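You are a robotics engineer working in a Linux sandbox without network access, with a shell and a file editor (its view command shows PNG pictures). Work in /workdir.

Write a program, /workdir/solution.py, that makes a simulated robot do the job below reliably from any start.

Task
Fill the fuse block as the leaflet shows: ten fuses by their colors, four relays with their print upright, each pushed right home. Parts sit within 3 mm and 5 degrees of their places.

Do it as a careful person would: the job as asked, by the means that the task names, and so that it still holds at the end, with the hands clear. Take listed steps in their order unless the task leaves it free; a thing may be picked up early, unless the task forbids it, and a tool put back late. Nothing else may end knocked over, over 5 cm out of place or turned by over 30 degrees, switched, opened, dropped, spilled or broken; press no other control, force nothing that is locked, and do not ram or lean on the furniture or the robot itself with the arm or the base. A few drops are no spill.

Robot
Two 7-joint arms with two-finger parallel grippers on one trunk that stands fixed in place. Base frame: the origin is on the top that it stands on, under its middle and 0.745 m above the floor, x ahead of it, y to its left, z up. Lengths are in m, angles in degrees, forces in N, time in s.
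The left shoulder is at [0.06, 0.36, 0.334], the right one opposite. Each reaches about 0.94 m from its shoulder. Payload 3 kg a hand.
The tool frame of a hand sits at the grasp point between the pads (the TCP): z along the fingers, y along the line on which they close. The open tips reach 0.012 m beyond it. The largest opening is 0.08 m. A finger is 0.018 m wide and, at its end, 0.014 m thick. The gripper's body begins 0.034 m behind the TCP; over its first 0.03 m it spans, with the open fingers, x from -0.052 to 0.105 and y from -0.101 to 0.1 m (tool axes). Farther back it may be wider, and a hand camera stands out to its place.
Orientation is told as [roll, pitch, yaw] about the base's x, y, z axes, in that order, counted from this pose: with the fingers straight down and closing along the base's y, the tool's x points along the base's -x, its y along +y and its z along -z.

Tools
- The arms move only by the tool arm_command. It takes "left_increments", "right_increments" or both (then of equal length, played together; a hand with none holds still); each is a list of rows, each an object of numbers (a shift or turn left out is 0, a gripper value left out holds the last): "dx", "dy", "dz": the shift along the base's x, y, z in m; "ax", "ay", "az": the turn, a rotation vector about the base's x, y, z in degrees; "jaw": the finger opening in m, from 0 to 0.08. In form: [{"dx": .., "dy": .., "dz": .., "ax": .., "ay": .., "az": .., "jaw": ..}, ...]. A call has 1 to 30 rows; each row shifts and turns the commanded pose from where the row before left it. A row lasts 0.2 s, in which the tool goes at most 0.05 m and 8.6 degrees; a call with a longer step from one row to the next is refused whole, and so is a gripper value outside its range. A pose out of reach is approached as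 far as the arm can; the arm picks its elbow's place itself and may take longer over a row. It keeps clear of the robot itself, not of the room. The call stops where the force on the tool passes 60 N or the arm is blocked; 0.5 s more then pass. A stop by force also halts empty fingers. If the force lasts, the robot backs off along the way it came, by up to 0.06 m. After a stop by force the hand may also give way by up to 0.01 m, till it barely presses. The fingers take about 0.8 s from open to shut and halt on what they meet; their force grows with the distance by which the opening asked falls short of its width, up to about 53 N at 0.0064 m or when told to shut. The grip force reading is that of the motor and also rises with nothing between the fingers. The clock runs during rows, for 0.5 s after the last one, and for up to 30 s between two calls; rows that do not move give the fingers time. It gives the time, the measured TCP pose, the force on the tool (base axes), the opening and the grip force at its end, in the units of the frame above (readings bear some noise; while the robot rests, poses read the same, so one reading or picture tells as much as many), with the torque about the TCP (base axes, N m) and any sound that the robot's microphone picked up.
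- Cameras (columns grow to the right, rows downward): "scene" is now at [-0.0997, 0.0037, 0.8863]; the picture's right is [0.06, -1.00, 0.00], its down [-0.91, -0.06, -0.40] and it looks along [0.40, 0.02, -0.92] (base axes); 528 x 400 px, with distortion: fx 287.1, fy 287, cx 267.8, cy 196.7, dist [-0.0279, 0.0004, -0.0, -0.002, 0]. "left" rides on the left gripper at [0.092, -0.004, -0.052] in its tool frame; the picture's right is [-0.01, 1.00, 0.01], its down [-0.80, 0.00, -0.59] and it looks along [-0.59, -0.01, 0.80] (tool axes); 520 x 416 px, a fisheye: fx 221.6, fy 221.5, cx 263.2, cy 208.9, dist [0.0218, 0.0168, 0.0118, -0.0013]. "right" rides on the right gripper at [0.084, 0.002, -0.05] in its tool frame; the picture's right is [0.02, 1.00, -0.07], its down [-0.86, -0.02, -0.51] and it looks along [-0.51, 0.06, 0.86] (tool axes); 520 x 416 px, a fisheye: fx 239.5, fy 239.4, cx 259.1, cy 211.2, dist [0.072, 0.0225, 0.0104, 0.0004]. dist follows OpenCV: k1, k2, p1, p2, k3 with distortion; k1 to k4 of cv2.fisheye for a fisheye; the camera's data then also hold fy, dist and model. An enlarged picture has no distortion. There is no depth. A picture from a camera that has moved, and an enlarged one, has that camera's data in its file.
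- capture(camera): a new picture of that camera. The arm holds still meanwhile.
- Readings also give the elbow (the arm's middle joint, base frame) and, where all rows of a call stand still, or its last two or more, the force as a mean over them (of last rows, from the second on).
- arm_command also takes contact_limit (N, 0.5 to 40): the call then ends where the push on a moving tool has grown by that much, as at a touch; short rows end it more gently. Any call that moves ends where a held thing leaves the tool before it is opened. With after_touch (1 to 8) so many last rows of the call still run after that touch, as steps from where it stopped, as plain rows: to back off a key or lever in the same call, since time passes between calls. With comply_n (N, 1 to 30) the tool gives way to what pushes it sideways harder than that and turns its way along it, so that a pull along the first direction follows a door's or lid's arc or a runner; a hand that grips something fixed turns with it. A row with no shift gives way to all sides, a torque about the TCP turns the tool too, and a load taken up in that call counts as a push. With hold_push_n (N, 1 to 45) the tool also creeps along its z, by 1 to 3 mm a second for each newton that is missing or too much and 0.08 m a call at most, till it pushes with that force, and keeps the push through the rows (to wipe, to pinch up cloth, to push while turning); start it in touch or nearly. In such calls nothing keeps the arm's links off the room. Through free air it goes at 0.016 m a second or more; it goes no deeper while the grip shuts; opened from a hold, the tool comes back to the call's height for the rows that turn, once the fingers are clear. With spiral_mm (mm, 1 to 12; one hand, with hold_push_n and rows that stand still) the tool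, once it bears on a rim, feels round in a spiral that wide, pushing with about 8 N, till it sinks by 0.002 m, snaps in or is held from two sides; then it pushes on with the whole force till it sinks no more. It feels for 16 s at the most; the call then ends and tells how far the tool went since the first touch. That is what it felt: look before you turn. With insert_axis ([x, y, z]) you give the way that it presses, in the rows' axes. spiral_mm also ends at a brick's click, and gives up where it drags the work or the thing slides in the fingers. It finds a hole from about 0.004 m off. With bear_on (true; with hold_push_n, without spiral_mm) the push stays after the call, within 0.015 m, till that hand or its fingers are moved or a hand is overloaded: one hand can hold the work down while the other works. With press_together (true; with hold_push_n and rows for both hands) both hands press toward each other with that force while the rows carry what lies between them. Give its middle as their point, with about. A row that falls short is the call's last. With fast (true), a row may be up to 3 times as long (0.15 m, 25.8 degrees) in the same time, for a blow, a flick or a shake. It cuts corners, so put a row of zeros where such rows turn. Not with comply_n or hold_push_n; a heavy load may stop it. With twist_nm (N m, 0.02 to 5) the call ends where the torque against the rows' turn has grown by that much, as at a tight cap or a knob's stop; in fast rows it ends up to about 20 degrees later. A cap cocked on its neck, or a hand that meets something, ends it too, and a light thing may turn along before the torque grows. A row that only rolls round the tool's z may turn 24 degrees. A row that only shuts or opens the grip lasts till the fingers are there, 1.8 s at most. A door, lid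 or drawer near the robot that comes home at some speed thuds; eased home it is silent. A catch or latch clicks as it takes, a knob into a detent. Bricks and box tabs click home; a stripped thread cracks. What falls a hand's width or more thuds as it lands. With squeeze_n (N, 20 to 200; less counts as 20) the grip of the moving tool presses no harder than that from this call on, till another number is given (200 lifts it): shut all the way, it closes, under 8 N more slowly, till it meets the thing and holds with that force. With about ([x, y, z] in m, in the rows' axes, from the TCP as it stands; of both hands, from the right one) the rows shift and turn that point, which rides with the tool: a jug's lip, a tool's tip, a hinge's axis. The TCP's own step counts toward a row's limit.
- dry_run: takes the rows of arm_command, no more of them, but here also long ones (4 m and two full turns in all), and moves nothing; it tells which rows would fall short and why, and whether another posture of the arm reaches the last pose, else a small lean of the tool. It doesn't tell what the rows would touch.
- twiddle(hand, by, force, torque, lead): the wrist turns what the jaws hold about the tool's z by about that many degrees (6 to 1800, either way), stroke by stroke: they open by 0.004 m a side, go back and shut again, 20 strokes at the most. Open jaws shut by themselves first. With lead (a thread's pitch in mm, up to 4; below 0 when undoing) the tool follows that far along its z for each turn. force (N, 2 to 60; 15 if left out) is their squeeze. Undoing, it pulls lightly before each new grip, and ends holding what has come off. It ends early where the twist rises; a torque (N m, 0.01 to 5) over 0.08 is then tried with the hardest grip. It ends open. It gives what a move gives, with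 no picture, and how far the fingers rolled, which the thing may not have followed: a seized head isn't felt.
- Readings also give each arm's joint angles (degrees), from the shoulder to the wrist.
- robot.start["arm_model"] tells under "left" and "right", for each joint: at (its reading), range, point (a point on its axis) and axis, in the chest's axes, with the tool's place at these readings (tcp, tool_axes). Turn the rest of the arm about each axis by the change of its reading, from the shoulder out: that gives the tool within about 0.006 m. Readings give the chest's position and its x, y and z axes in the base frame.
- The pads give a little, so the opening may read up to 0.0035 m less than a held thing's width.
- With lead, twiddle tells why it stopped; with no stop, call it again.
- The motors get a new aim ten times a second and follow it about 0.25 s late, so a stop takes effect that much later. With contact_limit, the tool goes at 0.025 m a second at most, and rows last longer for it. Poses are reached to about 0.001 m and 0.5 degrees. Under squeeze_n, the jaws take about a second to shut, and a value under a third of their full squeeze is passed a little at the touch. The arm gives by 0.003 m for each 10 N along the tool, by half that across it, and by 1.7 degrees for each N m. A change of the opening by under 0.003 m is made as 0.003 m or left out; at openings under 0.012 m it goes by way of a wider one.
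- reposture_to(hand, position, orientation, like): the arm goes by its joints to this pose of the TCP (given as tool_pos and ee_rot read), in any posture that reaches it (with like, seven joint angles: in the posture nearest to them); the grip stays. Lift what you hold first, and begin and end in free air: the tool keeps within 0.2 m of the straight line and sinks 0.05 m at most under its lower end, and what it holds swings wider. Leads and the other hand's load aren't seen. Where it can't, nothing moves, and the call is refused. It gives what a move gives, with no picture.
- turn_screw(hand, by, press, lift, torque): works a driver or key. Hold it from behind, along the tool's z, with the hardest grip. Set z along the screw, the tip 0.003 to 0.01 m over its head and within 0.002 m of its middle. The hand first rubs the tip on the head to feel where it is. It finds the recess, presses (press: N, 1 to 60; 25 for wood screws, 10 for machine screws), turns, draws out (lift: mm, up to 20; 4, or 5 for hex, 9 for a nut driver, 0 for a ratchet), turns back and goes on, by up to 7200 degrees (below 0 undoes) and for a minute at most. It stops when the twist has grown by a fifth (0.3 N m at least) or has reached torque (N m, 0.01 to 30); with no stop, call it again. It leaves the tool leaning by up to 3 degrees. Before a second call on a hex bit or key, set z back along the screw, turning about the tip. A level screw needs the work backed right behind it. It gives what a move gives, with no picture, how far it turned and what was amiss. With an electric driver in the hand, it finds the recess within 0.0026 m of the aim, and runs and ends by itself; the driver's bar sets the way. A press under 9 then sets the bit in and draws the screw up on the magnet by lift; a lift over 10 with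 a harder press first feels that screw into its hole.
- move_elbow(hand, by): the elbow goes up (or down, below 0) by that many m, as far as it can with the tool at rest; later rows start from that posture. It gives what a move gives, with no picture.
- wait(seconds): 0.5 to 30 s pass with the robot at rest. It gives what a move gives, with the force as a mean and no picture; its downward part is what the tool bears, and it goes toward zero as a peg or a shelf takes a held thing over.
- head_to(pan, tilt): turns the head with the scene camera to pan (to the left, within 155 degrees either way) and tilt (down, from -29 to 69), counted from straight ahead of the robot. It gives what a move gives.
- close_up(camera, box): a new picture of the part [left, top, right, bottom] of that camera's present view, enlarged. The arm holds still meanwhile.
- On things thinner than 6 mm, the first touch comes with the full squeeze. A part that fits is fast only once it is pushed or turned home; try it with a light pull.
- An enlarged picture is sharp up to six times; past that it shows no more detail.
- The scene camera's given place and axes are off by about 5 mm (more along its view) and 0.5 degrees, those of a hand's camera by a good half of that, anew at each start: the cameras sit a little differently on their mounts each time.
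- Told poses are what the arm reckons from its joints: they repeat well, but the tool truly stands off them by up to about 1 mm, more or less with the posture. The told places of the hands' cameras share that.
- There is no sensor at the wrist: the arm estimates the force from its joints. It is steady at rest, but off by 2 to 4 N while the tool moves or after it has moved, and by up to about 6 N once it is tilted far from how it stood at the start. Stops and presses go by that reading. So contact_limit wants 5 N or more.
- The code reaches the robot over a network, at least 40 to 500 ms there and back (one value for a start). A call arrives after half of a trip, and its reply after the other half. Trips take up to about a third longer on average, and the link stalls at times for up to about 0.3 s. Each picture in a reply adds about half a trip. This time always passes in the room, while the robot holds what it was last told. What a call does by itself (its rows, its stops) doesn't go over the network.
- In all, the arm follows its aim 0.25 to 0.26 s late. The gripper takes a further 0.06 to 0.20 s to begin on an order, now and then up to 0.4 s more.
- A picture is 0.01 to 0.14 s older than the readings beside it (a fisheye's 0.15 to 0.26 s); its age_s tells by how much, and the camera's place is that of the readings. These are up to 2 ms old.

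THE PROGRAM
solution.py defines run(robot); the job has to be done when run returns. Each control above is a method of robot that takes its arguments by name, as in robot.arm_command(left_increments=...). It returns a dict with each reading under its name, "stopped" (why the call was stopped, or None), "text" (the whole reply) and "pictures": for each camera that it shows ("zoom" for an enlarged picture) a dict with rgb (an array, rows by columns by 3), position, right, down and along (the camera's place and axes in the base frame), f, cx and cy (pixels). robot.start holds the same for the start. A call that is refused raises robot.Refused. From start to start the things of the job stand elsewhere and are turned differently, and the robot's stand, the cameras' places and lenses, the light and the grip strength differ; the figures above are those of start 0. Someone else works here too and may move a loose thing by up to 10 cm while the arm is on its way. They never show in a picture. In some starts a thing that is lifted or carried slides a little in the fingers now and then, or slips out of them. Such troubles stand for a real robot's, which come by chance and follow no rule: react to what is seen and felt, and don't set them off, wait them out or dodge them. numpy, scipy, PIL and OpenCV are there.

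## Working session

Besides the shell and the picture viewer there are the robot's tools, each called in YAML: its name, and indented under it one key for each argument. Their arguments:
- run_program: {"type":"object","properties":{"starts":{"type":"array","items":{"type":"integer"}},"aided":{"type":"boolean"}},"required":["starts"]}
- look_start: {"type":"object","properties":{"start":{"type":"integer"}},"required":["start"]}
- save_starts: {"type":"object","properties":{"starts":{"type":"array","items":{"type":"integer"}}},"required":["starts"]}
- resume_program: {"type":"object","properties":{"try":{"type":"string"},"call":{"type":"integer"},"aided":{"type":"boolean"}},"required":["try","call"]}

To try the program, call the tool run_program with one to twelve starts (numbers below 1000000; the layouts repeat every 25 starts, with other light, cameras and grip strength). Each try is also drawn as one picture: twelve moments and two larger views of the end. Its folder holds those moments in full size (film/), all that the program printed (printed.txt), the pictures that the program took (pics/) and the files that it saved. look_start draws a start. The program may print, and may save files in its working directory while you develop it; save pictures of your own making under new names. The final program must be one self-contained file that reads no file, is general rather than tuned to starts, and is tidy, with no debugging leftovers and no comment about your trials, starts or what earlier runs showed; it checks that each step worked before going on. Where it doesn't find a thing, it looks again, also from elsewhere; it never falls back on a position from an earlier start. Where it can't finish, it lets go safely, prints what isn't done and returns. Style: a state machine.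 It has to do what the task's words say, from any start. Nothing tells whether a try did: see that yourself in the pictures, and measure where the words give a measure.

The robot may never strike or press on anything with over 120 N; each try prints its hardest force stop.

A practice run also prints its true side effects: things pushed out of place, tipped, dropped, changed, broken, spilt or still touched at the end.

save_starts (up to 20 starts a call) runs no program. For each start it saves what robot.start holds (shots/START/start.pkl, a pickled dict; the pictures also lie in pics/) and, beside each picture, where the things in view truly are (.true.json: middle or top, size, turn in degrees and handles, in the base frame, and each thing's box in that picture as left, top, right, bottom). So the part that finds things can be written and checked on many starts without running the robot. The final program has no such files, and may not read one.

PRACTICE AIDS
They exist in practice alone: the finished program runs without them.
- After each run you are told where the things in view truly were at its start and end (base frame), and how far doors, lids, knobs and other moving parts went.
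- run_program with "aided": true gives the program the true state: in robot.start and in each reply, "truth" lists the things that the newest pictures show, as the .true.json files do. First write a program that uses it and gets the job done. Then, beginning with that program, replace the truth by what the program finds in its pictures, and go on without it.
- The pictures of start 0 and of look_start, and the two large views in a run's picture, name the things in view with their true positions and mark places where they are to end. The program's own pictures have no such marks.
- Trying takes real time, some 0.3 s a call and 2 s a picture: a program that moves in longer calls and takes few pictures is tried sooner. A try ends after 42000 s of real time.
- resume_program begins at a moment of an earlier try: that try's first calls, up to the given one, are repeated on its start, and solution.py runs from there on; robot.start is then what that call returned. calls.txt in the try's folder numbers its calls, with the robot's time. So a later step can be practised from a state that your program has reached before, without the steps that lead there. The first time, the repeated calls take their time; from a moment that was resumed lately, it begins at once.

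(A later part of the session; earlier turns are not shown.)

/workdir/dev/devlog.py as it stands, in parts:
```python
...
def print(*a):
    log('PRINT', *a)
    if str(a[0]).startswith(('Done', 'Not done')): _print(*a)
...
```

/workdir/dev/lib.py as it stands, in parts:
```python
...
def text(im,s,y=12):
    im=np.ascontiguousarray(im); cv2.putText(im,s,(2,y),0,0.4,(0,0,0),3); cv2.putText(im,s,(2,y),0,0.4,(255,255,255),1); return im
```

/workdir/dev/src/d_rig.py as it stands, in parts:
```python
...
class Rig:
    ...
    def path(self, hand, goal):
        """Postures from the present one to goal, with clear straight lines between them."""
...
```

run_program:
  starts: [3000,3003,3004,3006,3007,3008,3010,3011,3012,3013,3015,3022]

```text
start 3000: the program ran to its end; ended at 2519 s after 1504 calls; force stops 0; side effects: none; picture: runs/045_start3000/film.png
truly, at the start (base frame, m): maxi fuse middle [0.181, 0.205, 0.0], turned 38.0 degrees; maxi fuse middle [0.22, 0.262, 0.0], turned 90.0 degrees; maxi fuse middle [0.142, 0.126, 0.0], turned -161.0 degrees; maxi fuse middle [0.299, 0.153, 0.018], turned 7.0 degrees; maxi fuse middle [0.203, 0.063, 0.0], turned -53.0 degrees; maxi fuse middle [0.283, 0.233, 0.0], turned -81.0 degrees; maxi fuse middle [0.319, 0.286, 0.0], turned 160.0 degrees; maxi fuse middle [0.236, 0.12, 0.018], turned -168.0 degrees; maxi fuse middle [0.347, 0.155, 0.0], turned 96.0 degrees; maxi fuse middle [0.351, 0.116, 0.0], turned 168.0 degrees; cube relay middle [0.274, -0.216, 0.009], turned 150.0 degrees; cube relay middle [0.27, -0.334, 0.021], turned 81.0 degrees; cube relay middle [0.463, -0.249, 0.009], turned -156.0 degrees; cube relay middle [0.385, -0.251, 0.009], turned 160.0 degrees; leaflet middle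 [0.535, 0.082, 0.132], turned -95.0 degrees; outlet nut middle [0.364, 0.338, 0.001], turned -105.0 degrees
truly, at the end (base frame, m): maxi fuse middle [0.284, -0.149, 0.041], turned 7.0 degrees; maxi fuse middle [0.274, -0.061, 0.041], turned 7.0 degrees; maxi fuse middle [0.266, 0.005, 0.042], turned -173.0 degrees; maxi fuse middle [0.279, -0.105, 0.041], turned 7.0 degrees; maxi fuse middle [0.271, -0.039, 0.041], turned -173.0 degrees; maxi fuse middle [0.282, -0.127, 0.041], turned -173.0 degrees; maxi fuse middle [0.263, 0.027, 0.041], turned -173.0 degrees; maxi fuse middle [0.277, -0.083, 0.04], turned -173.0 degrees; maxi fuse middle [0.287, -0.171, 0.04], turned -173.0 degrees; maxi fuse middle [0.269, -0.017, 0.041], turned 7.0 degrees; cube relay middle [0.337, -0.093, 0.043], turned 8.0 degrees; cube relay middle [0.323, 0.02, 0.043], turned 7.0 degrees; cube relay middle [0.343, -0.149, 0.043], turned 8.0 degrees; cube relay middle [0.33, -0.037, 0.043], turned 7.0 degrees; water outlet middle [0.343, 0.592, 0.02], turned -60.0 degrees; leaflet middle [0.534, 0.584, 0.132], turned -83.0 degrees
Done: all fuses and relays are right home.

start 3003: the program ran to its end; ended at 1840 s after 1253 calls; force stops 1, the hardest at 60 N; side effects: none; picture: runs/045_start3003/film.png
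truly, at the start (base frame, m): maxi fuse middle [0.108, -0.004, -0.005], turned -68.0 degrees; maxi fuse middle [0.177, 0.133, -0.005], turned 96.0 degrees; maxi fuse middle [0.201, -0.058, -0.005], turned -122.0 degrees; maxi fuse middle [0.195, 0.055, -0.005], turned -8.0 degrees; maxi fuse middle [0.26, 0.008, -0.005], turned 126.0 degrees; maxi fuse middle [0.42, 0.043, -0.005], turned -27.0 degrees; maxi fuse middle [0.34, 0.101, 0.013], turned -1.0 degrees; maxi fuse middle [0.34, 0.077, 0.013], turned 179.0 degrees; maxi fuse middle [0.34, 0.125, 0.013], turned -4.0 degrees; maxi fuse middle [0.36, 0.007, -0.005], turned 176.0 degrees; cube relay middle [0.18, -0.232, 0.005], turned 77.0 degrees; cube relay middle [0.185, -0.319, 0.005], turned -101.0 degrees; cube relay middle [0.432, -0.284, 0.005], turned 111.0 degrees; cube relay middle [0.395, -0.395, 0.005], turned -67.0 degrees; leaflet middle [0.614, -0.086, 0.127], turned -83.0 degrees; relay holder middle [0.311, -0.331, 0.0], turned -49.0 degrees
truly, at the end (base frame, m): maxi fuse middle [0.295, -0.202, 0.034], turned 179.0 degrees; maxi fuse middle [0.297, -0.117, 0.034], turned 179.0 degrees; maxi fuse middle [0.298, -0.054, 0.034], turned -1.0 degrees; maxi fuse middle [0.297, -0.096, 0.034], turned 179.0 degrees; maxi fuse middle [0.296, -0.159, 0.034], turned 179.0 degrees; maxi fuse middle [0.298, -0.032, 0.034], turned 179.0 degrees; maxi fuse middle [0.296, -0.181, 0.034], turned -1.0 degrees; maxi fuse middle [0.296, -0.138, 0.034], turned 179.0 degrees; maxi fuse middle [0.295, -0.223, 0.034], turned -1.0 degrees; maxi fuse middle [0.297, -0.075, 0.034], turned 179.0 degrees; cube relay middle [0.352, -0.156, 0.037], turned -1.0 degrees; cube relay middle [0.351, -0.209, 0.037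], turned -1.0 degrees; cube relay middle [0.354, -0.048, 0.037], turned -1.0 degrees; cube relay middle [0.353, -0.102, 0.037], turned -1.0 degrees; scrap dish middle [0.318, 0.711, 0.006], turned -96.0 degrees; water outlet middle [0.449, 0.504, 0.015], turned -50.0 degrees
Done: all fuses and relays are right home.

start 3004: the program ran to its end; ended at 6119 s after 3344 calls; force stops 0; side effects: maxi fuse0 on the floor; picture: runs/045_start3004/film.png
truly, at the start (base frame, m): maxi fuse middle [0.166, 0.147, -0.004], turned -129.0 degrees; maxi fuse middle [0.322, 0.113, 0.015], turned -169.0 degrees; maxi fuse middle [0.145, -0.059, -0.004], turned 7.0 degrees; maxi fuse middle [0.38, 0.23, -0.004], turned 116.0 degrees; maxi fuse middle [0.4, 0.203, -0.004], turned -78.0 degrees; maxi fuse middle [0.433, 0.153, -0.004], turned -179.0 degrees; maxi fuse middle [0.256, 0.1, 0.015], turned -169.0 degrees; maxi fuse middle [0.327, 0.088, 0.015], turned 6.0 degrees; cube relay middle [0.181, -0.218, 0.006], turned 125.0 degrees; cube relay middle [0.226, -0.341, 0.018], turned -3.0 degrees; cube relay middle [0.347, -0.253, 0.006], turned -130.0 degrees; cube relay middle [0.381, -0.352, 0.006], turned -54.0 degrees; leaflet middle [0.514, -0.088, 0.121], turned -85.0 degrees; outlet nut middle [0.43, 0.355, -0.003], turned -109.0 degrees; outlet nut middle [0.387, 0.294, -0.003], turned -104.0 degrees; rusty thermostat middle [0.306, 0.37, 0.025], turned -106.0 degrees
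truly, at the end (base frame, m): maxi fuse middle [0.28, -0.164, 0.038], turned -176.0 degrees; maxi fuse middle [0.268, -0.006, 0.038], turned -176.0 degrees; maxi fuse middle [0.273, -0.074, 0.037], turned -176.0 degrees; maxi fuse middle [0.272, -0.051, 0.038], turned -176.0 degrees; maxi fuse middle [0.276, -0.119, 0.038], turned -176.0 degrees; maxi fuse middle [0.248, -1.132, -0.744], turned -158.0 degrees; maxi fuse middle [0.267, 0.016, 0.039], turned -176.0 degrees; maxi fuse middle [0.278, -0.141, 0.039], turned 4.0 degrees; maxi fuse middle [0.281, -0.186, 0.038], turned 4.0 degrees; maxi fuse middle [0.27, -0.029, 0.039], turned 4.0 degrees; cube relay middle [0.335, -0.11, 0.04], turned 4.0 degrees; cube relay middle [0.327, 0.005, 0.041], turned 4.0 degrees; cube relay middle [0.339, -0.167, 0.041], turned 4.0 degrees; cube relay middle [0.331, -0.052, 0.041], turned 5.0 degrees; water outlet middle [0.37, 0.516, 0.016], turned -133.0 degrees; carrier gasket middle [0.347, 0.678, -0.004], turned -34.0 degrees
LAY: the fuse clings to the fingers
INSERT: the pins aren't in their slots, so the fuse is laid down and taken anew
LAY: the right arm stopped on its way: stopped (right hand): the held thing left the tool; the commanded pose is now the measured one
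PICK: the fuse has left the fingers
INSPECT: fuse 5 from the left isn't in its seat
PRESS: fuse 5 from the left doesn't stand in its seat
INSPECT: fuse 4 from the left isn't in its seat
INSPECT: relay 3 from the left isn't in its seat
INSPECT: fuse 9 from the left isn't in its seat
HAND_OVER: the left hand missed the fuse
HAND_OVER: the left hand missed the fuse
LAY: something lies where the part was to go
LAY: something lies where the part was to go
HAND_OVER: the right hand missed the fuse
HAND_OVER: the right hand missed the fuse
LAY: something lies where the part was to go
LAY: something lies where the part was to go
LAY: something lies where the part was to go
LAY: something lies where the part was to go
LAY: something lies where the part was to go
LAY: something lies where the part was to go
LAY: something lies where the part was to go
LAY: stopped in row 5 (left hand): the held thing left the tool; the commanded pose is now the measured one
INSERT: something is in the way over fuse 9 from the left
INSERT: the left arm strays from its way
LAY: something lies where the part was to go
LAY: something lies where the part was to go
LAY: something lies where the part was to go
LAY: something lies where the part was to go
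INSPECT: fuse 4 from the left isn't in its seat
INSPECT: fuse 7 from the left isn't in its seat
INSPECT: fuse 8 from the left isn't in its seat
Done: all fuses and relays are right home.

start 3006: the program ran to its end; ended at 3507 s after 1981 calls; force stops 1, the hardest at 60 N; side effects: none; picture: runs/045_start3006/film.png
truly, at the start (base frame, m): maxi fuse middle [0.088, 0.141, -0.004], turned 3.0 degrees; maxi fuse middle [0.165, 0.229, -0.004], turned 178.0 degrees; maxi fuse middle [0.298, 0.175, 0.013], turned -168.0 degrees; maxi fuse middle [0.128, 0.04, -0.004], turned 48.0 degrees; maxi fuse middle [0.067, 0.05, -0.004], turned -86.0 degrees; maxi fuse middle [0.234, 0.168, 0.013], turned 7.0 degrees; maxi fuse middle [0.26, 0.269, -0.004], turned -13.0 degrees; maxi fuse middle [0.292, 0.224, 0.013], turned 7.0 degrees; maxi fuse middle [0.301, 0.151, 0.013], turned -168.0 degrees; maxi fuse middle [0.322, 0.096, -0.004], turned 13.0 degrees; cube relay middle [0.235, -0.237, 0.005], turned -119.0 degrees; cube relay middle [0.158, -0.227, 0.005], turned -49.0 degrees; cube relay middle [0.404, -0.212, 0.016], turned 62.0 degrees; cube relay middle [0.268, -0.303, 0.005], turned 166.0 degrees; leaflet middle [0.536, 0.606, 0.134], turned -83.0 degrees; leaflet middle [0.562, -0.025, 0.134], turned -73.0 degrees
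truly, at the end (base frame, m): maxi fuse middle [0.266, 0.026, 0.035], turned -173.0 degrees; maxi fuse middle [0.284, -0.124, 0.035], turned -173.0 degrees; maxi fuse middle [0.274, -0.038, 0.035], turned -173.0 degrees; maxi fuse middle [0.271, -0.017, 0.035], turned 7.0 degrees; maxi fuse middle [0.279, -0.081, 0.035], turned -173.0 degrees; maxi fuse middle [0.281, -0.102, 0.035], turned 7.0 degrees; maxi fuse middle [0.264, 0.047, 0.035], turned -173.0 degrees; maxi fuse middle [0.276, -0.06, 0.035], turned 7.0 degrees; maxi fuse middle [0.286, -0.145, 0.035], turned -173.0 degrees; maxi fuse middle [0.269, 0.004, 0.035], turned 7.0 degrees; cube relay middle [0.334, -0.07, 0.038], turned 6.0 degrees; cube relay middle [0.322, 0.039, 0.038], turned 6.0 degrees; cube relay middle [0.341, -0.124, 0.038], turned 6.0 degrees; cube relay middle [0.328, -0.015, 0.038], turned 6.0 degrees; water outlet middle [0.333, 0.625, 0.016], turned -67.0 degrees; leaflet middle [0.536, 0.606, 0.134], turned -83.0 degrees
LAY: the right arm stopped on its way: stopped (right hand): the held thing left the tool; the commanded pose is now the measured one
PICK: the left arm would fall short
Done: all fuses and relays are right home.

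start 3007: the program ran to its end; ended at 1693 s after 1047 calls; force stops 0; side effects: none; picture: runs/045_start3007/film.png
truly, at the start (base frame, m): maxi fuse middle [0.344, 0.237, 0.004], turned -61.0 degrees; maxi fuse middle [0.239, 0.211, 0.004], turned -97.0 degrees; maxi fuse middle [0.121, -0.008, 0.004], turned -7.0 degrees; maxi fuse middle [0.232, 0.135, 0.004], turned 82.0 degrees; maxi fuse middle [0.291, 0.04, 0.021], turned 179.0 degrees; maxi fuse middle [0.415, 0.196, 0.004], turned 131.0 degrees; maxi fuse middle [0.355, 0.086, 0.021], turned -1.0 degrees; maxi fuse middle [0.354, 0.039, 0.021], turned -176.0 degrees; maxi fuse middle [0.354, 0.062, 0.021], turned 179.0 degrees; maxi fuse middle [0.355, 0.11, 0.021], turned 179.0 degrees; cube relay middle [0.176, -0.15, 0.013], turned 14.0 degrees; cube relay middle [0.22, -0.384, 0.024], turned 54.0 degrees; cube relay middle [0.438, -0.251, 0.013], turned 133.0 degrees; cube relay middle [0.303, -0.279, 0.013], turned 77.0 degrees; leaflet middle [0.675, 0.473, 0.127], turned -94.0 degrees; outlet nut middle [0.525, 0.305, 0.005], turned -124.0 degrees
truly, at the end (base frame, m): maxi fuse middle [0.301, -0.048, 0.042], turned 176.0 degrees; maxi fuse middle [0.29, -0.194, 0.042], turned 176.0 degrees; maxi fuse middle [0.296, -0.11, 0.043], turned 176.0 degrees; maxi fuse middle [0.293, -0.152, 0.042], turned 176.0 degrees; maxi fuse middle [0.298, -0.09, 0.042], turned 176.0 degrees; maxi fuse middle [0.292, -0.173, 0.042], turned 176.0 degrees; maxi fuse middle [0.303, -0.027, 0.042], turned -4.0 degrees; maxi fuse middle [0.295, -0.131, 0.042], turned 176.0 degrees; maxi fuse middle [0.3, -0.069, 0.042], turned 176.0 degrees; maxi fuse middle [0.289, -0.215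, 0.042], turned 176.0 degrees; cube relay middle [0.349, -0.151, 0.045], turned -4.0 degrees; cube relay middle [0.345, -0.204, 0.045], turned -4.0 degrees; cube relay middle [0.356, -0.046, 0.045], turned -4.0 degrees; cube relay middle [0.353, -0.099, 0.045], turned -4.0 degrees; scrap dish middle [0.358, 0.712, 0.015], turned -131.0 degrees; carrier gasket middle [0.469, 0.634, 0.003], turned -129.0 degrees
Done: all fuses and relays are right home.

start 3008: the program ran to its end; ended at 1380 s after 933 calls; force stops 1, the hardest at 60 N; side effects: none; picture: runs/045_start3008/film.png
truly, at the start (base frame, m): maxi fuse middle [0.289, 0.14, 0.018], turned -175.0 degrees; maxi fuse middle [0.207, 0.036, 0.001], turned 134.0 degrees; maxi fuse middle [0.17, 0.111, 0.001], turned 171.0 degrees; maxi fuse middle [0.253, -0.097, 0.001], turned 87.0 degrees; maxi fuse middle [0.491, 0.271, 0.001], turned -71.0 degrees; maxi fuse middle [0.425, 0.116, 0.001], turned 139.0 degrees; maxi fuse middle [0.357, 0.076, 0.018], turned 5.0 degrees; maxi fuse middle [0.355, 0.099, 0.018], turned -175.0 degrees; maxi fuse middle [0.352, 0.123, 0.018], turned 6.0 degrees; cube relay middle [0.239, -0.322, 0.01], turned -146.0 degrees; cube relay middle [0.327, -0.339, 0.021], turned 159.0 degrees; cube relay middle [0.476, -0.262, 0.01], turned -147.0 degrees; cube relay middle [0.505, -0.31, 0.01], turned 1.0 degrees; leaflet middle [0.642, -0.045, 0.14], turned -89.0 degrees; outlet nut middle [0.412, 0.399, 0.003], turned -82.0 degrees; leaflet middle [0.588, 0.556, 0.14], turned -83.0 degrees
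truly, at the end (base frame, m): maxi fuse middle [0.335, -0.169, 0.039], turned 7.0 degrees; maxi fuse middle [0.326, -0.088, 0.039], turned -173.0 degrees; maxi fuse middle [0.319, -0.026, 0.039], turned -173.0 degrees; maxi fuse middle [0.323, -0.067, 0.039], turned -173.0 degrees; maxi fuse middle [0.331, -0.128, 0.039], turned 7.0 degrees; maxi fuse middle [0.316, -0.006, 0.039], turned -173.0 degrees; maxi fuse middle [0.333, -0.149, 0.039], turned -173.0 degrees; maxi fuse middle [0.328, -0.108, 0.039], turned 7.0 degrees; maxi fuse middle [0.321, -0.047, 0.039], turned -173.0 degrees; maxi fuse middle [0.337, -0.189, 0.039], turned 7.0 degrees; cube relay middle [0.384, -0.118, 0.041], turned 6.0 degrees; cube relay middle [0.372, -0.014, 0.041], turned 6.0 degrees; cube relay middle [0.39, -0.169, 0.041], turned 7.0 degrees; cube relay middle [0.378, -0.066, 0.041], turned 6.0 degrees; water outlet middle [0.401, 0.559, 0.022], turned -63.0 degrees; leaflet middle [0.588, 0.556, 0.14], turned -83.0 degrees
Done: all fuses and relays are right home.

start 3010: the program ran to its end; ended at 2112 s after 1225 calls; force stops 0; side effects: none; picture: runs/045_start3010/film.png
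truly, at the start (base frame, m): maxi fuse middle [0.233, 0.224, -0.005], turned 148.0 degrees; maxi fuse middle [0.308, 0.143, 0.012], turned 177.0 degrees; maxi fuse middle [0.309, 0.119, 0.012], turned -3.0 degrees; maxi fuse middle [0.307, 0.166, 0.012], turned 3.0 degrees; maxi fuse middle [0.272, -0.036, -0.005], turned 158.0 degrees; maxi fuse middle [0.458, 0.231, -0.005], turned -3.0 degrees; maxi fuse middle [0.434, 0.179, -0.005], turned -5.0 degrees; maxi fuse middle [0.454, 0.121, -0.005], turned -9.0 degrees; maxi fuse middle [0.465, 0.055, -0.005], turned -113.0 degrees; maxi fuse middle [0.369, 0.062, -0.005], turned 70.0 degrees; cube relay middle [0.193, -0.188, 0.015], turned 100.0 degrees; cube relay middle [0.246, -0.323, 0.004], turned 113.0 degrees; cube relay middle [0.377, -0.308, 0.004], turned 43.0 degrees; cube relay middle [0.433, -0.353, 0.004], turned -101.0 degrees; leaflet middle [0.623, -0.028, 0.122], turned -84.0 degrees; rusty thermostat middle [0.417, 0.321, 0.024], turned -76.0 degrees
truly, at the end (base frame, m): maxi fuse middle [0.328, -0.147, 0.032], turned 179.0 degrees; maxi fuse middle [0.33, -0.004, 0.032], turned 179.0 degrees; maxi fuse middle [0.329, -0.065, 0.032], turned -1.0 degrees; maxi fuse middle [0.328, -0.106, 0.032], turned -1.0 degrees; maxi fuse middle [0.329, -0.045, 0.032], turned 179.0 degrees; maxi fuse middle [0.328, -0.126, 0.032], turned 179.0 degrees; maxi fuse middle [0.33, 0.017, 0.032], turned -1.0 degrees; maxi fuse middle [0.328, -0.086, 0.032], turned 179.0 degrees; maxi fuse middle [0.329, -0.024, 0.032], turned 179.0 degrees; maxi fuse middle [0.327, -0.167, 0.032], turned 179.0 degrees; cube relay middle [0.382, -0.102, 0.035], turned -1.0 degrees; cube relay middle [0.381, -0.154, 0.035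], turned -1.0 degrees; cube relay middle [0.383, 0.002, 0.035], turned 0.0 degrees; cube relay middle [0.383, -0.05, 0.035], turned -1.0 degrees; water outlet middle [0.471, 0.58, 0.015], turned -63.0 degrees; scrap dish middle [0.321, 0.772, 0.006], turned -117.0 degrees
LAY: the left arm would fall short
LAY: stopped in row 5 (left hand): the held thing left the tool; the commanded pose is now the measured one
Done: all fuses and relays are right home.

start 3011: the program ran to its end; ended at 6035 s after 3031 calls; force stops 0; side effects: none; picture: runs/045_start3011/film.png
truly, at the start (base frame, m): maxi fuse middle [0.303, 0.098, 0.013], turned 167.0 degrees; maxi fuse middle [0.249, 0.14, 0.013], turned 163.0 degrees; maxi fuse middle [0.256, 0.163, 0.013], turned 163.0 degrees; maxi fuse middle [0.425, -0.12, -0.004], turned -132.0 degrees; maxi fuse middle [0.253, 0.005, -0.004], turned 45.0 degrees; maxi fuse middle [0.536, 0.023, -0.004], turned -39.0 degrees; maxi fuse middle [0.499, -0.007, -0.004], turned 111.0 degrees; maxi fuse middle [0.242, 0.116, 0.013], turned 163.0 degrees; maxi fuse middle [0.397, 0.044, -0.004], turned -172.0 degrees; maxi fuse middle [0.411, -0.042, -0.004], turned -134.0 degrees; cube relay middle [0.136, -0.203, 0.005], turned 156.0 degrees; cube relay middle [0.173, -0.303, 0.005], turned -112.0 degrees; cube relay middle [0.414, -0.362, 0.005], turned 63.0 degrees; cube relay middle [0.388, -0.44, 0.005], turned 161.0 degrees; leaflet middle [0.567, -0.283, 0.128], turned -98.0 degrees; outlet nut middle [0.449, 0.234, -0.003], turned -143.0 degrees
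truly, at the end (base frame, m): maxi fuse middle [0.26, -0.221, 0.035], turned -6.0 degrees; maxi fuse middle [0.275, -0.072, 0.035], turned 174.0 degrees; maxi fuse middle [0.269, -0.136, 0.035], turned -6.0 degrees; maxi fuse middle [0.264, -0.179, 0.035], turned 174.0 degrees; maxi fuse middle [0.271, -0.115, 0.035], turned -6.0 degrees; maxi fuse middle [0.278, -0.051, 0.035], turned -6.0 degrees; maxi fuse middle [0.262, -0.2, 0.035], turned 174.0 degrees; maxi fuse middle [0.267, -0.157, 0.035], turned 174.0 degrees; maxi fuse middle [0.273, -0.094, 0.035], turned 174.0 degrees; maxi fuse middle [0.257, -0.243, 0.035], turned 174.0 degrees; cube relay middle [0.359, 0.352, 0.012], turned -142.0 degrees; cube relay middle [0.2, -0.325, 0.005], turned -60.0 degrees; cube relay middle [0.315, -0.234, 0.038], turned -6.0 degrees; cube relay middle [0.326, -0.126, 0.038], turned -7.0 degrees; scrap dish middle [0.357, 0.64, 0.006], turned -51.0 degrees; carrier gasket middle [0.51, 0.684, -0.005], turned -50.0 degrees
DRAG: the relay clings to the fingers
CHOOSE: there is no way to get the part for relay 3 from the left
CHOOSE: there is no way to get the part for relay 3 from the left
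CHOOSE: there is no way to get the part for relay 3 from the left
CHOOSE: there is no way to get the part for relay 3 from the left
CHOOSE: there is no way to get the part for relay 3 from the left
Not done: relay 1 from the left; relay 3 from the left

start 3012: the program ran to its end; ended at 1826 s after 1002 calls; force stops 0; side effects: none; picture: runs/045_start3012/film.png
truly, at the start (base frame, m): maxi fuse middle [0.216, 0.235, -0.001], turned 136.0 degrees; maxi fuse middle [0.371, 0.071, 0.017], turned -12.0 degrees; maxi fuse middle [0.143, 0.031, -0.001], turned 74.0 degrees; maxi fuse middle [0.223, 0.038, -0.001], turned -164.0 degrees; maxi fuse middle [0.322, 0.043, -0.001], turned -26.0 degrees; maxi fuse middle [0.444, 0.214, -0.001], turned -6.0 degrees; maxi fuse middle [0.447, 0.093, -0.001], turned -110.0 degrees; maxi fuse middle [0.325, 0.156, 0.017], turned -12.0 degrees; maxi fuse middle [0.377, 0.095, 0.017], turned 164.0 degrees; maxi fuse middle [0.382, 0.118, 0.017], turned 168.0 degrees; cube relay middle [0.218, -0.243, 0.008], turned -94.0 degrees; cube relay middle [0.25, -0.374, 0.008], turned 60.0 degrees; cube relay middle [0.334, -0.241, 0.008], turned -38.0 degrees; cube relay middle [0.314, -0.386, 0.008], turned -8.0 degrees; leaflet middle [0.626, -0.12, 0.138], turned -100.0 degrees; outlet nut middle [0.504, 0.286, 0.001], turned -53.0 degrees
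truly, at the end (base frame, m): maxi fuse middle [0.319, -0.17, 0.038], turned 179.0 degrees; maxi fuse middle [0.322, -0.021, 0.038], turned -1.0 degrees; maxi fuse middle [0.321, -0.085, 0.038], turned 179.0 degrees; maxi fuse middle [0.32, -0.127, 0.038], turned 179.0 degrees; maxi fuse middle [0.322, -0.064, 0.038], turned -1.0 degrees; maxi fuse middle [0.32, -0.149, 0.038], turned 179.0 degrees; maxi fuse middle [0.323, 0.0, 0.038], turned 179.0 degrees; maxi fuse middle [0.321, -0.106, 0.038], turned -1.0 degrees; maxi fuse middle [0.322, -0.042, 0.039], turned 179.0 degrees; maxi fuse middle [0.319, -0.191, 0.038], turned 179.0 degrees; cube relay middle [0.376, -0.123, 0.041], turned -1.0 degrees; cube relay middle [0.378, -0.015, 0.041], turned -1.0 degrees; cube relay middle [0.375, -0.177, 0.041], turned -1.0 degrees; cube relay middle [0.377, -0.07, 0.041], turned -1.0 degrees; scrap dish middle [0.362, 0.77, 0.009], turned -107.0 degrees; water outlet middle [0.481, 0.492, 0.019], turned -78.0 degrees
Done: all fuses and relays are right home.

start 3013: the program ran to its end; ended at 1556 s after 967 calls; force stops 0; side effects: none; picture: runs/045_start3013/film.png
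truly, at the start (base frame, m): maxi fuse middle [0.251, 0.274, -0.004], turned -21.0 degrees; maxi fuse middle [0.123, 0.144, -0.004], turned 105.0 degrees; maxi fuse middle [0.353, 0.131, 0.014], turned -16.0 degrees; maxi fuse middle [0.286, 0.119, 0.014], turned -15.0 degrees; maxi fuse middle [0.186, 0.017, -0.004], turned -74.0 degrees; maxi fuse middle [0.408, 0.236, -0.004], turned 176.0 degrees; maxi fuse middle [0.443, 0.17, -0.004], turned -102.0 degrees; maxi fuse middle [0.291, 0.143, 0.014], turned 169.0 degrees; maxi fuse middle [0.349, 0.107, 0.014], turned 174.0 degrees; maxi fuse middle [0.434, 0.106, -0.004], turned 156.0 degrees; cube relay middle [0.228, -0.204, 0.005], turned 53.0 degrees; cube relay middle [0.222, -0.306, 0.005], turned 127.0 degrees; cube relay middle [0.492, -0.242, 0.005], turned 114.0 degrees; cube relay middle [0.471, -0.315, 0.005], turned -122.0 degrees; leaflet middle [0.652, -0.134, 0.131], turned -91.0 degrees; outlet nut middle [0.496, 0.348, -0.003], turned -113.0 degrees
truly, at the end (base frame, m): maxi fuse middle [0.321, -0.061, 0.035], turned -177.0 degrees; maxi fuse middle [0.326, -0.146, 0.035], turned -177.0 degrees; maxi fuse middle [0.318, 0.003, 0.036], turned 3.0 degrees; maxi fuse middle [0.32, -0.04, 0.035], turned 3.0 degrees; maxi fuse middle [0.324, -0.104, 0.036], turned 3.0 degrees; maxi fuse middle [0.325, -0.125, 0.035], turned -177.0 degrees; maxi fuse middle [0.316, 0.024, 0.035], turned -177.0 degrees; maxi fuse middle [0.323, -0.082, 0.035], turned -177.0 degrees; maxi fuse middle [0.319, -0.019, 0.035], turned -177.0 degrees; maxi fuse middle [0.327, -0.167, 0.035], turned -177.0 degrees; cube relay middle [0.379, -0.095, 0.038], turned 3.0 degrees; cube relay middle [0.382, -0.149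, 0.038], turned 3.0 degrees; cube relay middle [0.373, 0.013, 0.038], turned 4.0 degrees; cube relay middle [0.376, -0.041, 0.038], turned 4.0 degrees; water outlet middle [0.438, 0.543, 0.016], turned -127.0 degrees; new thermostat middle [0.272, 0.407, 0.025], turned -116.0 degrees
Done: all fuses and relays are right home.

start 3015: the program ran to its end; ended at 1857 s after 963 calls; force stops 1, the hardest at 60 N; side effects: none; picture: runs/045_start3015/film.png
truly, at the start (base frame, m): maxi fuse middle [0.372, 0.197, -0.001], turned -82.0 degrees; maxi fuse middle [0.32, 0.144, 0.017], turned 175.0 degrees; maxi fuse middle [0.318, 0.119, 0.017], turned 175.0 degrees; maxi fuse middle [0.144, -0.068, -0.001], turned -52.0 degrees; maxi fuse middle [0.209, 0.075, -0.001], turned -76.0 degrees; maxi fuse middle [0.387, 0.163, 0.017], turned 175.0 degrees; maxi fuse middle [0.466, 0.14, -0.001], turned -159.0 degrees; maxi fuse middle [0.464, -0.037, -0.001], turned -116.0 degrees; maxi fuse middle [0.448, 0.025, -0.001], turned 68.0 degrees; maxi fuse middle [0.376, 0.034, -0.001], turned 76.0 degrees; cube relay middle [0.189, -0.201, 0.009], turned 112.0 degrees; cube relay middle [0.199, -0.385, 0.009], turned -148.0 degrees; cube relay middle [0.481, -0.321, 0.009], turned 157.0 degrees; cube relay middle [0.434, -0.381, 0.009], turned 136.0 degrees; leaflet middle [0.617, -0.036, 0.12], turned -90.0 degrees; outlet nut middle [0.566, 0.349, 0.001], turned -121.0 degrees
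truly, at the end (base frame, m): maxi fuse middle [0.315, -0.091, 0.039], turned 175.0 degrees; maxi fuse middle [0.321, -0.025, 0.04], turned 175.0 degrees; maxi fuse middle [0.307, -0.178, 0.039], turned 175.0 degrees; maxi fuse middle [0.311, -0.134, 0.039], turned 175.0 degrees; maxi fuse middle [0.317, -0.069, 0.039], turned 175.0 degrees; maxi fuse middle [0.309, -0.156, 0.039], turned 175.0 degrees; maxi fuse middle [0.323, -0.004, 0.039], turned 175.0 degrees; maxi fuse middle [0.313, -0.112, 0.039], turned 175.0 degrees; maxi fuse middle [0.305, -0.199, 0.039], turned 175.0 degrees; maxi fuse middle [0.319, -0.047, 0.039], turned 175.0 degrees; cube relay middle [0.369, -0.134, 0.042], turned -5.0 degrees; cube relay middle [0.364, -0.19, 0.042], turned -5.0 degrees; cube relay middle [0.379, -0.023, 0.042], turned -5.0 degrees; cube relay middle [0.374, -0.079, 0.042], turned -6.0 degrees; scrap dish middle [0.35, 0.729, 0.01], turned -108.0 degrees; new thermostat middle [0.302, 0.354, 0.028], turned -102.0 degrees
Done: all fuses and relays are right home.

start 3022: the program ran to its end; ended at 2238 s after 1344 calls; force stops 0; side effects: none; picture: runs/045_start3022/film.png
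truly, at the start (base frame, m): maxi fuse middle [0.174, -0.124, -0.003], turned -93.0 degrees; maxi fuse middle [0.152, -0.176, -0.003], turned -103.0 degrees; maxi fuse middle [0.177, -0.275, -0.003], turned 156.0 degrees; maxi fuse middle [0.274, -0.203, 0.014], turned 179.0 degrees; maxi fuse middle [0.274, -0.226, 0.014], turned 179.0 degrees; maxi fuse middle [0.277, -0.075, -0.003], turned 9.0 degrees; maxi fuse middle [0.39, -0.125, -0.003], turned 4.0 degrees; maxi fuse middle [0.388, -0.172, -0.003], turned 110.0 degrees; maxi fuse middle [0.387, -0.238, -0.003], turned 150.0 degrees; maxi fuse middle [0.331, -0.263, -0.003], turned 170.0 degrees; cube relay middle [0.178, -0.476, 0.006], turned -131.0 degrees; cube relay middle [0.134, -0.584, 0.006], turned -142.0 degrees; cube relay middle [0.369, -0.536, 0.006], turned 148.0 degrees; cube relay middle [0.473, -0.651, 0.006], turned 43.0 degrees; relay holder middle [0.308, -0.621, 0.001], turned -108.0 degrees; outlet nut middle [0.507, -0.014, -0.001], turned -130.0 degrees
truly, at the end (base frame, m): maxi fuse middle [0.288, -0.328, 0.035], turned 179.0 degrees; maxi fuse middle [0.286, -0.389, 0.036], turned 179.0 degrees; maxi fuse middle [0.284, -0.471, 0.034], turned 179.0 degrees; maxi fuse middle [0.285, -0.43, 0.035], turned -1.0 degrees; maxi fuse middle [0.287, -0.369, 0.034], turned 179.0 degrees; maxi fuse middle [0.288, -0.307, 0.035], turned 179.0 degrees; maxi fuse middle [0.285, -0.451, 0.034], turned 179.0 degrees; maxi fuse middle [0.286, -0.41, 0.035], turned 179.0 degrees; maxi fuse middle [0.284, -0.492, 0.034], turned -1.0 degrees; maxi fuse middle [0.287, -0.348, 0.035], turned 179.0 degrees; cube relay middle [0.339, -0.427, 0.037], turned -1.0 degrees; cube relay middle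 [0.338, -0.479, 0.037], turned -1.0 degrees; cube relay middle [0.342, -0.322, 0.037], turned -1.0 degrees; cube relay middle [0.341, -0.375, 0.037], turned -1.0 degrees; relay holder middle [0.308, -0.621, 0.001], turned -108.0 degrees; carrier gasket middle [0.44, 0.463, -0.003], turned -93.0 degrees
HAND_OVER: the left arm stopped on its way: stopped (left hand): the held thing left the tool; the commanded pose is now the measured one
Done: all fuses and relays are right home.
```

```bash
cd /workdir; cat dev/calls.py dev/pp.py; ls runs/045_start3004 | head; head -c 1500 runs/045_start3011/calls.txt
```

```text
import sys
run=sys.argv[1]; a=int(sys.argv[2]) if len(sys.argv)>2 else 0; b=int(sys.argv[3]) if len(sys.argv)>3 else 99999
t0=0; out=[]; prev=''
for l in open(f'/workdir/runs/{run}/calls.txt'):
    n,t,_,name=l.split()[:4]; n=int(n); t=float(t)
    if a<=n<=b:
        if name=='arm_command': out.append('%.1f'%(t-t0))
        elif name=='close_up': out.append(f'\n[{n}]C')
        else: out.append(name[0].upper())
    t0=t
print(' '.join(out))
import sys
from PIL import Image, ImageDraw
import glob
run=sys.argv[1]; ns=sys.argv[2:]
ims=[]
for n in ns:
    f=glob.glob(f'/workdir/runs/{run}/pics/{int(n):03d}_*.png')[0]
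    im=Image.open(f).convert('RGB'); ImageDraw.Draw(im).text((4,4),n,fill=(255,0,255)); ims.append(im)
c=min(3 if len(ims)<7 else 4 if len(ims)<13 else 6,len(ims)); ims=[i.resize((1560//max(c,3),)*2,Image.LANCZOS) for i in ims]; c=c; r=(len(ims)+c-1)//c
W=max(i.width for i in ims);H=max(i.height for i in ims)
t=Image.new('RGB',(W*c,H*r))
for k,i in enumerate(ims): t.paste(i,(W*(k%c),H*(k//c)))
t.save('/workdir/dev/t.png')
calls.txt
film
film.png
pics
printed.txt
solution.py
1 1.5 s arm_command
2 2.9 s arm_command
3 4.4 s arm_command
4 5.7 s arm_command
5 8.1 s reposture_to
6 9.9 s reposture_to
7 10.1 s capture
8 12.9 s reposture_to
9 16.2 s reposture_to
10 16.4 s capture
11 24.8 s reposture_to
12 25.0 s capture
13 25.9 s close_up
14 29.9 s reposture_to
15 30.0 s close_up
16 33.9 s reposture_to
17 34.1 s close_up
18 37.4 s reposture_to
19 37.6 s close_up
20 40.7 s reposture_to
21 40.9 s close_up
22 44.2 s reposture_to
23 44.4 s close_up
24 48.1 s reposture_to
25 50.9 s reposture_to
26 52.8 s reposture_to
27 54.4 s reposture_to
28 54.6 s close_up
29 58.5 s reposture_to
30 58.7 s close_up
31 61.6 s reposture_to
32 61.8 s close_up
33 64.8 s reposture_to
34 66.4 s reposture_to
35 66.5 s close_up
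36 69.8 s reposture_to
37 70.0 s close_up
38 73.7 s reposture_to
39 76.2 s reposture_to
40 79.5 s reposture_to
41 79.7 s close_up
42 80.0 s close_up
43 82.7 s reposture_to
44 82.9 s close_up
45 83.2 s close_up
46 84.7 s reposture_to
47 84.9 s close_up
48 85.2 s close_up
49 86.8 s reposture_to
50 87.0 s close_up
51 87.2 s close_up
52 88.9 s reposture_to
53 89.1 s close_up
54 89.4 s close_up
55 92.3 s reposture_to
56 94.3 s reposture_to
57 97.2 s reposture_to
58 97.3 s close_up
59 97.6 s close_up
60 100.6 s reposture_to
61 100.8 s close_up
62 101.1 s close_up
63 102.9 s reposture_to
64 103.1 s close_up
65 103.3 s close_up
66 105.3 s reposture_to
67 105.5 s close_up
68 105.8 s close_up
69 107.8 s reposture_to
70 108.0 s close_up
71 108.3 s close_up
72 125.2 s re
```

```bash
cd /workdir; for r in 045_start3011 045_start3004; do echo $r; python dev/calls.py $r 1 1200 | awk 'NF>14' | head -12 | cut -c1-200; done; cat dev/x_stick.py | head -40
```

```text
045_start3011
[165]C 1.5 3.1 2.3 5.9 1.3 2.2 2.1 0.9 3.1 1.5 1.5 3.1 0.9 3.1 1.5 1.5 3.7 0.9 3.1 1.2 2.1 0.9 R R R 
[881]C 1.4 3.1 2.3 3.4 1.3 1.9 4.1 2.0 2.0 R R R R R 
[1079]C 2.3 2.1 6.5 1.2 1.7 R R R R D 1.5 0.9 3.2 1.3 1.2 1.4 1.2 1.3 1.3 1.3 1.3 1.3 1.3 1.4 1.2 1.3 1.9 1.5 9.6 R R R 
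045_start3004
[215]C 2.7 2.1 7.0 1.5 1.5 1.4 1.5 1.4 1.4 1.5 1.5 1.4 1.6 R D 1.5 1.0 3.0 1.5 1.5 1.5 1.5 1.4 1.5 1.5 1.5 1.5 1.6 R R D 1.5 
[272]C 2.5 1.8 3.7 1.5 1.5 1.5 1.4 1.6 1.2 1.5 1.5 1.4 1.5 1.6 R D 1.5 1.0 3.0 1.5 1.5 1.5 1.4 1.5 1.5 1.5 1.3 1.7 R R R R D 1.5 
[331]C 2.5 1.9 6.8 1.5 1.5 1.5 1.4 1.5 1.3 1.4 1.5 1.4 1.5 1.9 R R R R D 1.8 1.1 3.0 1.5 1.4 1.5 1.5 1.5 1.5 1.5 1.4 2.5 R D 1.5 
[389]C 2.7 1.8 6.3 1.5 1.5 1.5 1.4 1.5 1.3 1.4 1.5 1.5 1.4 1.7 R R R D 1.5 1.8 3.0 1.5 1.5 1.4 1.5 1.5 1.4 1.5 1.5 1.4 1.5 1.4 1.7 1.6 R R R R R D 1.3 
[437]C R D 1.1 1.9 2.7 1.5 1.7 1.7 1.9 1.1 R R R R 
[487]C 2.5 1.8 2.8 1.5 1.4 1.5 1.5 1.4 1.5 2.0 2.2 1.9 R R R R D 1.3 
[530]C 2.5 1.8 3.2 1.5 1.5 1.4 1.5 1.5 1.5 2.0 2.2 1.9 R R R R R D 1.4 
[556]C R R D 1.1 1.6 2.7 1.5 1.7 1.7 1.8 1.1 R R R R 
[611]C 2.6 2.0 6.8 1.5 1.4 1.5 1.5 1.4 1.3 1.5 1.4 1.6 1.4 1.9 R R R R D 1.5 1.1 3.2 1.5 1.5 1.4 1.5 1.5 1.5 1.5 1.4 1.7 R D 1.3 
[694]C 2.7 2.1 5.0 1.5 1.5 1.5 1.4 1.3 1.4 1.5 1.5 1.4 1.9 R R R R D 1.7 1.1 3.1 1.4 1.5 1.5 1.4 1.5 1.5 1.5 1.2 1.9 R R R R D 1.3 
[736]C R R D 1.0 1.9 2.7 1.5 1.6 1.5 1.1 3.2 1.5 1.7 1.6 1.1 3.3 1.6 1.7 1.9 1.0 3.3 1.5 1.5 2.4 1.1 R R 
[952]C R D 1.0 1.7 2.9 1.6 1.7 1.7 1.5 1.0 R R R R 

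class R2(Rig):
    def __init__(s, robot):
        s.robot = robot; s.mount = {}; s.now = robot.start; s.aim = {h: s.pose(h) for h in HANDS}
def run(robot):
    rig = R2(robot); h = 'right'
    def show(tag):
        T = rig.call('close_up', camera=h, box=[140, 150, 370, 380])['truth']; p = rig.pose(h).p
        t = min((t for t in T if t['name'] == 'cube relay'), key=lambda t: np.linalg.norm(t['centre'][:2] - p[:2]))
        _print(tag, t['centre'], t['tilt'], rig.now[h + '_tool_pos'], rig.opening(h), rig.now[h + '_ft_force'])
    show('held')
    low = rig.aim[h]
    rig.jaw(h, 0.037); show('open')
    rig.slide(h, low.shifted(0.03 * UP), 0.015); show('up')
    rig.slide(h, low, 0.005); show('down')
    rig.jaw(h, 0.05); show('wider')
    rig.slide(h, low.shifted(0.03 * UP), 0.015); show('up')
    rig.slide(h, low.shifted(-0.003 * UP), 0.003); show('pushed')
    rig.slide(h, low.shifted(0.03 * UP), 0.015); show('up')
```

View /workdir/runs/045_start3011/film.png

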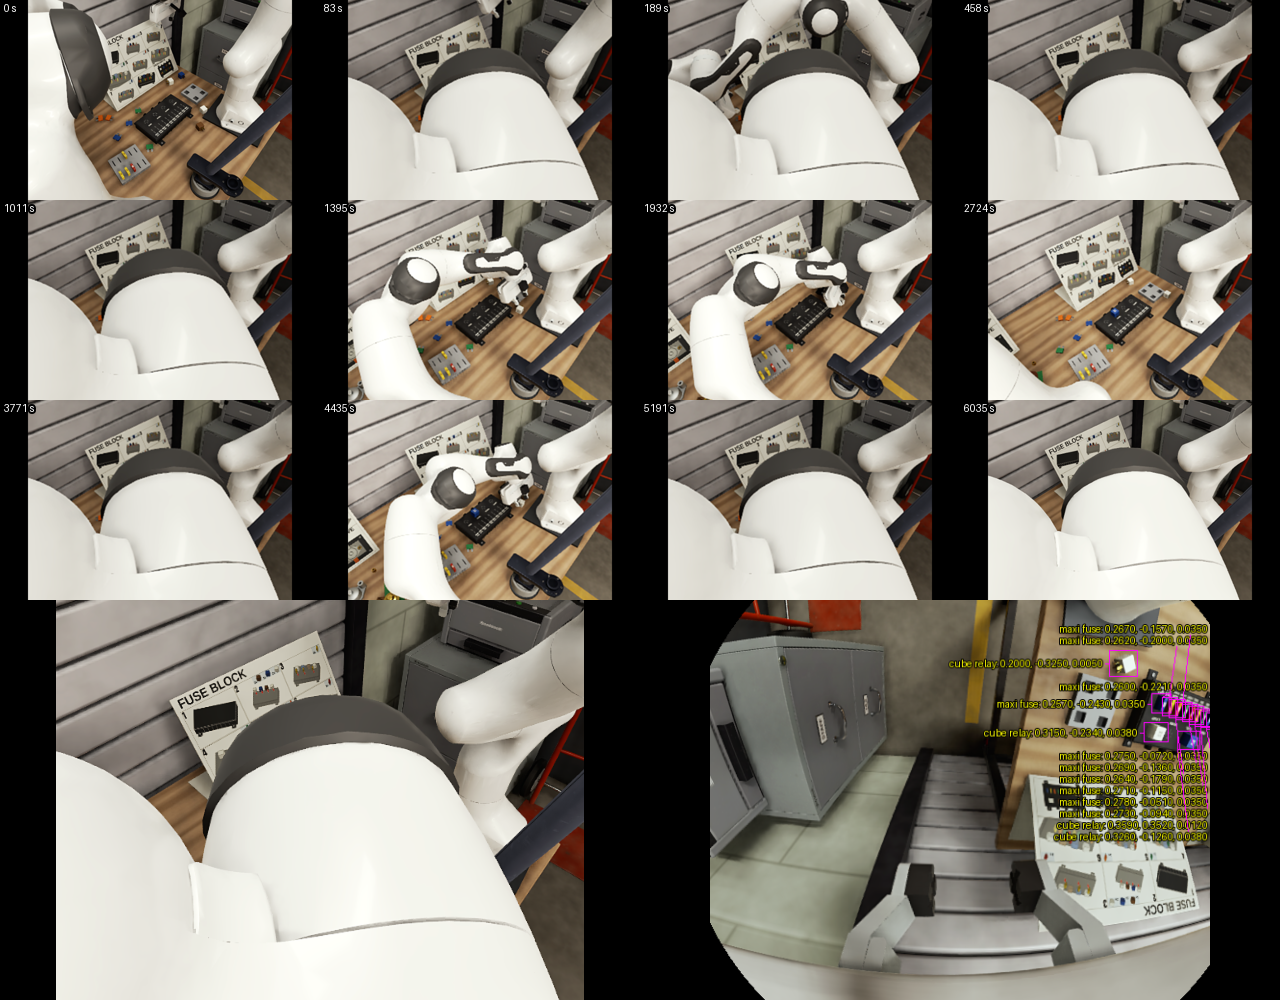

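```bash
cd /workdir; cat > dev/pc.py <<'E'
"""tile pictures by their numbers in calls.txt: pc.py run n n n  (each n -> first close_up at or after n)"""
import sys,glob,os
from PIL import Image, ImageDraw
run=sys.argv[1]
cs=[int(l.split()[0]) for l in open(f'/workdir/runs/{run}/calls.txt') if l.split()[3]=='close_up']
fs=sorted(glob.glob(f'/workdir/runs/{run}/pics/*_zoom.png'),key=lambda f:int(os.path.basename(f).split('_')[0]))
if len(cs)!=len(fs): print('count differs',len(cs),len(fs))
ims=[]
for n in sys.argv[2:]:
    k=next(i for i,c in enumerate(cs) if c>=int(n)); im=Image.open(fs[k]).convert('RGB').resize((330,330),Image.LANCZOS); ImageDraw.Draw(im).text((4,4),str(cs[k]),fill=(255,0,255)); ims.append(im)
c=min(4,len(ims)); t=Image.new('RGB',(330*c,330*((len(ims)+c-1)//c)))
for k,i in enumerate(ims): t.paste(i,(330*(k%c),330*(k//c)))
t.save('/workdir/dev/t.png')
E
python dev/calls.py 045_start3011 150 420 | xargs | cut -c1-1800; python dev/pc.py 045_start3011 165 166 195 215
```

```text
R [151]C R [153]C R [155]C R [157]C R [159]C R R R D 1.5 [165]C 1.5 3.1 2.3 5.9 1.3 2.2 2.1 0.9 3.1 1.5 1.5 3.1 0.9 3.1 1.5 1.5 3.7 0.9 3.1 1.2 2.1 0.9 R R R [191]C [192]C R [194]C [195]C R [197]C [198]C R [200]C [201]C R R R [205]C [206]C R [208]C [209]C R [211]C [212]C R [214]C [215]C R [217]C [218]C R R R [222]C R [224]C R [226]C R [228]C [229]C R [231]C [232]C R [234]C [235]C R [237]C [238]C R R R R [243]C [244]C R [246]C [247]C R [249]C [250]C R [252]C [253]C R [255]C [256]C R R [259]C R [261]C R [263]C R R [266]C R [268]C R [270]C R R [273]C R [275]C R [277]C R [279]C R [281]C R R [284]C R [286]C R [288]C R [290]C R R [293]C [294]C R [296]C [297]C R [299]C [300]C R [302]C [303]C R [305]C [306]C R R R [310]C [311]C R [313]C [314]C R [316]C [317]C R [319]C [320]C R R [323]C R [325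]C R [327]C R R [330]C R [332]C R R R R R R [339]C R R R [343]C R [345]C R [347]C R [349]C [350]C R [352]C [353]C R [355]C [356]C R [358]C [359]C R R R R [364]C [365]C R [367]C [368]C R [370]C [371]C R [373]C [374]C R [376]C [377]C R R R [381]C R [383]C R [385]C R R R [389]C R [391]C R R [394]C R R [397]C R [399]C R [401]C R [403]C R [405]C R [407]C R [409]C R [411]C R [413]C R [415]C R [417]C R [419]C R
```

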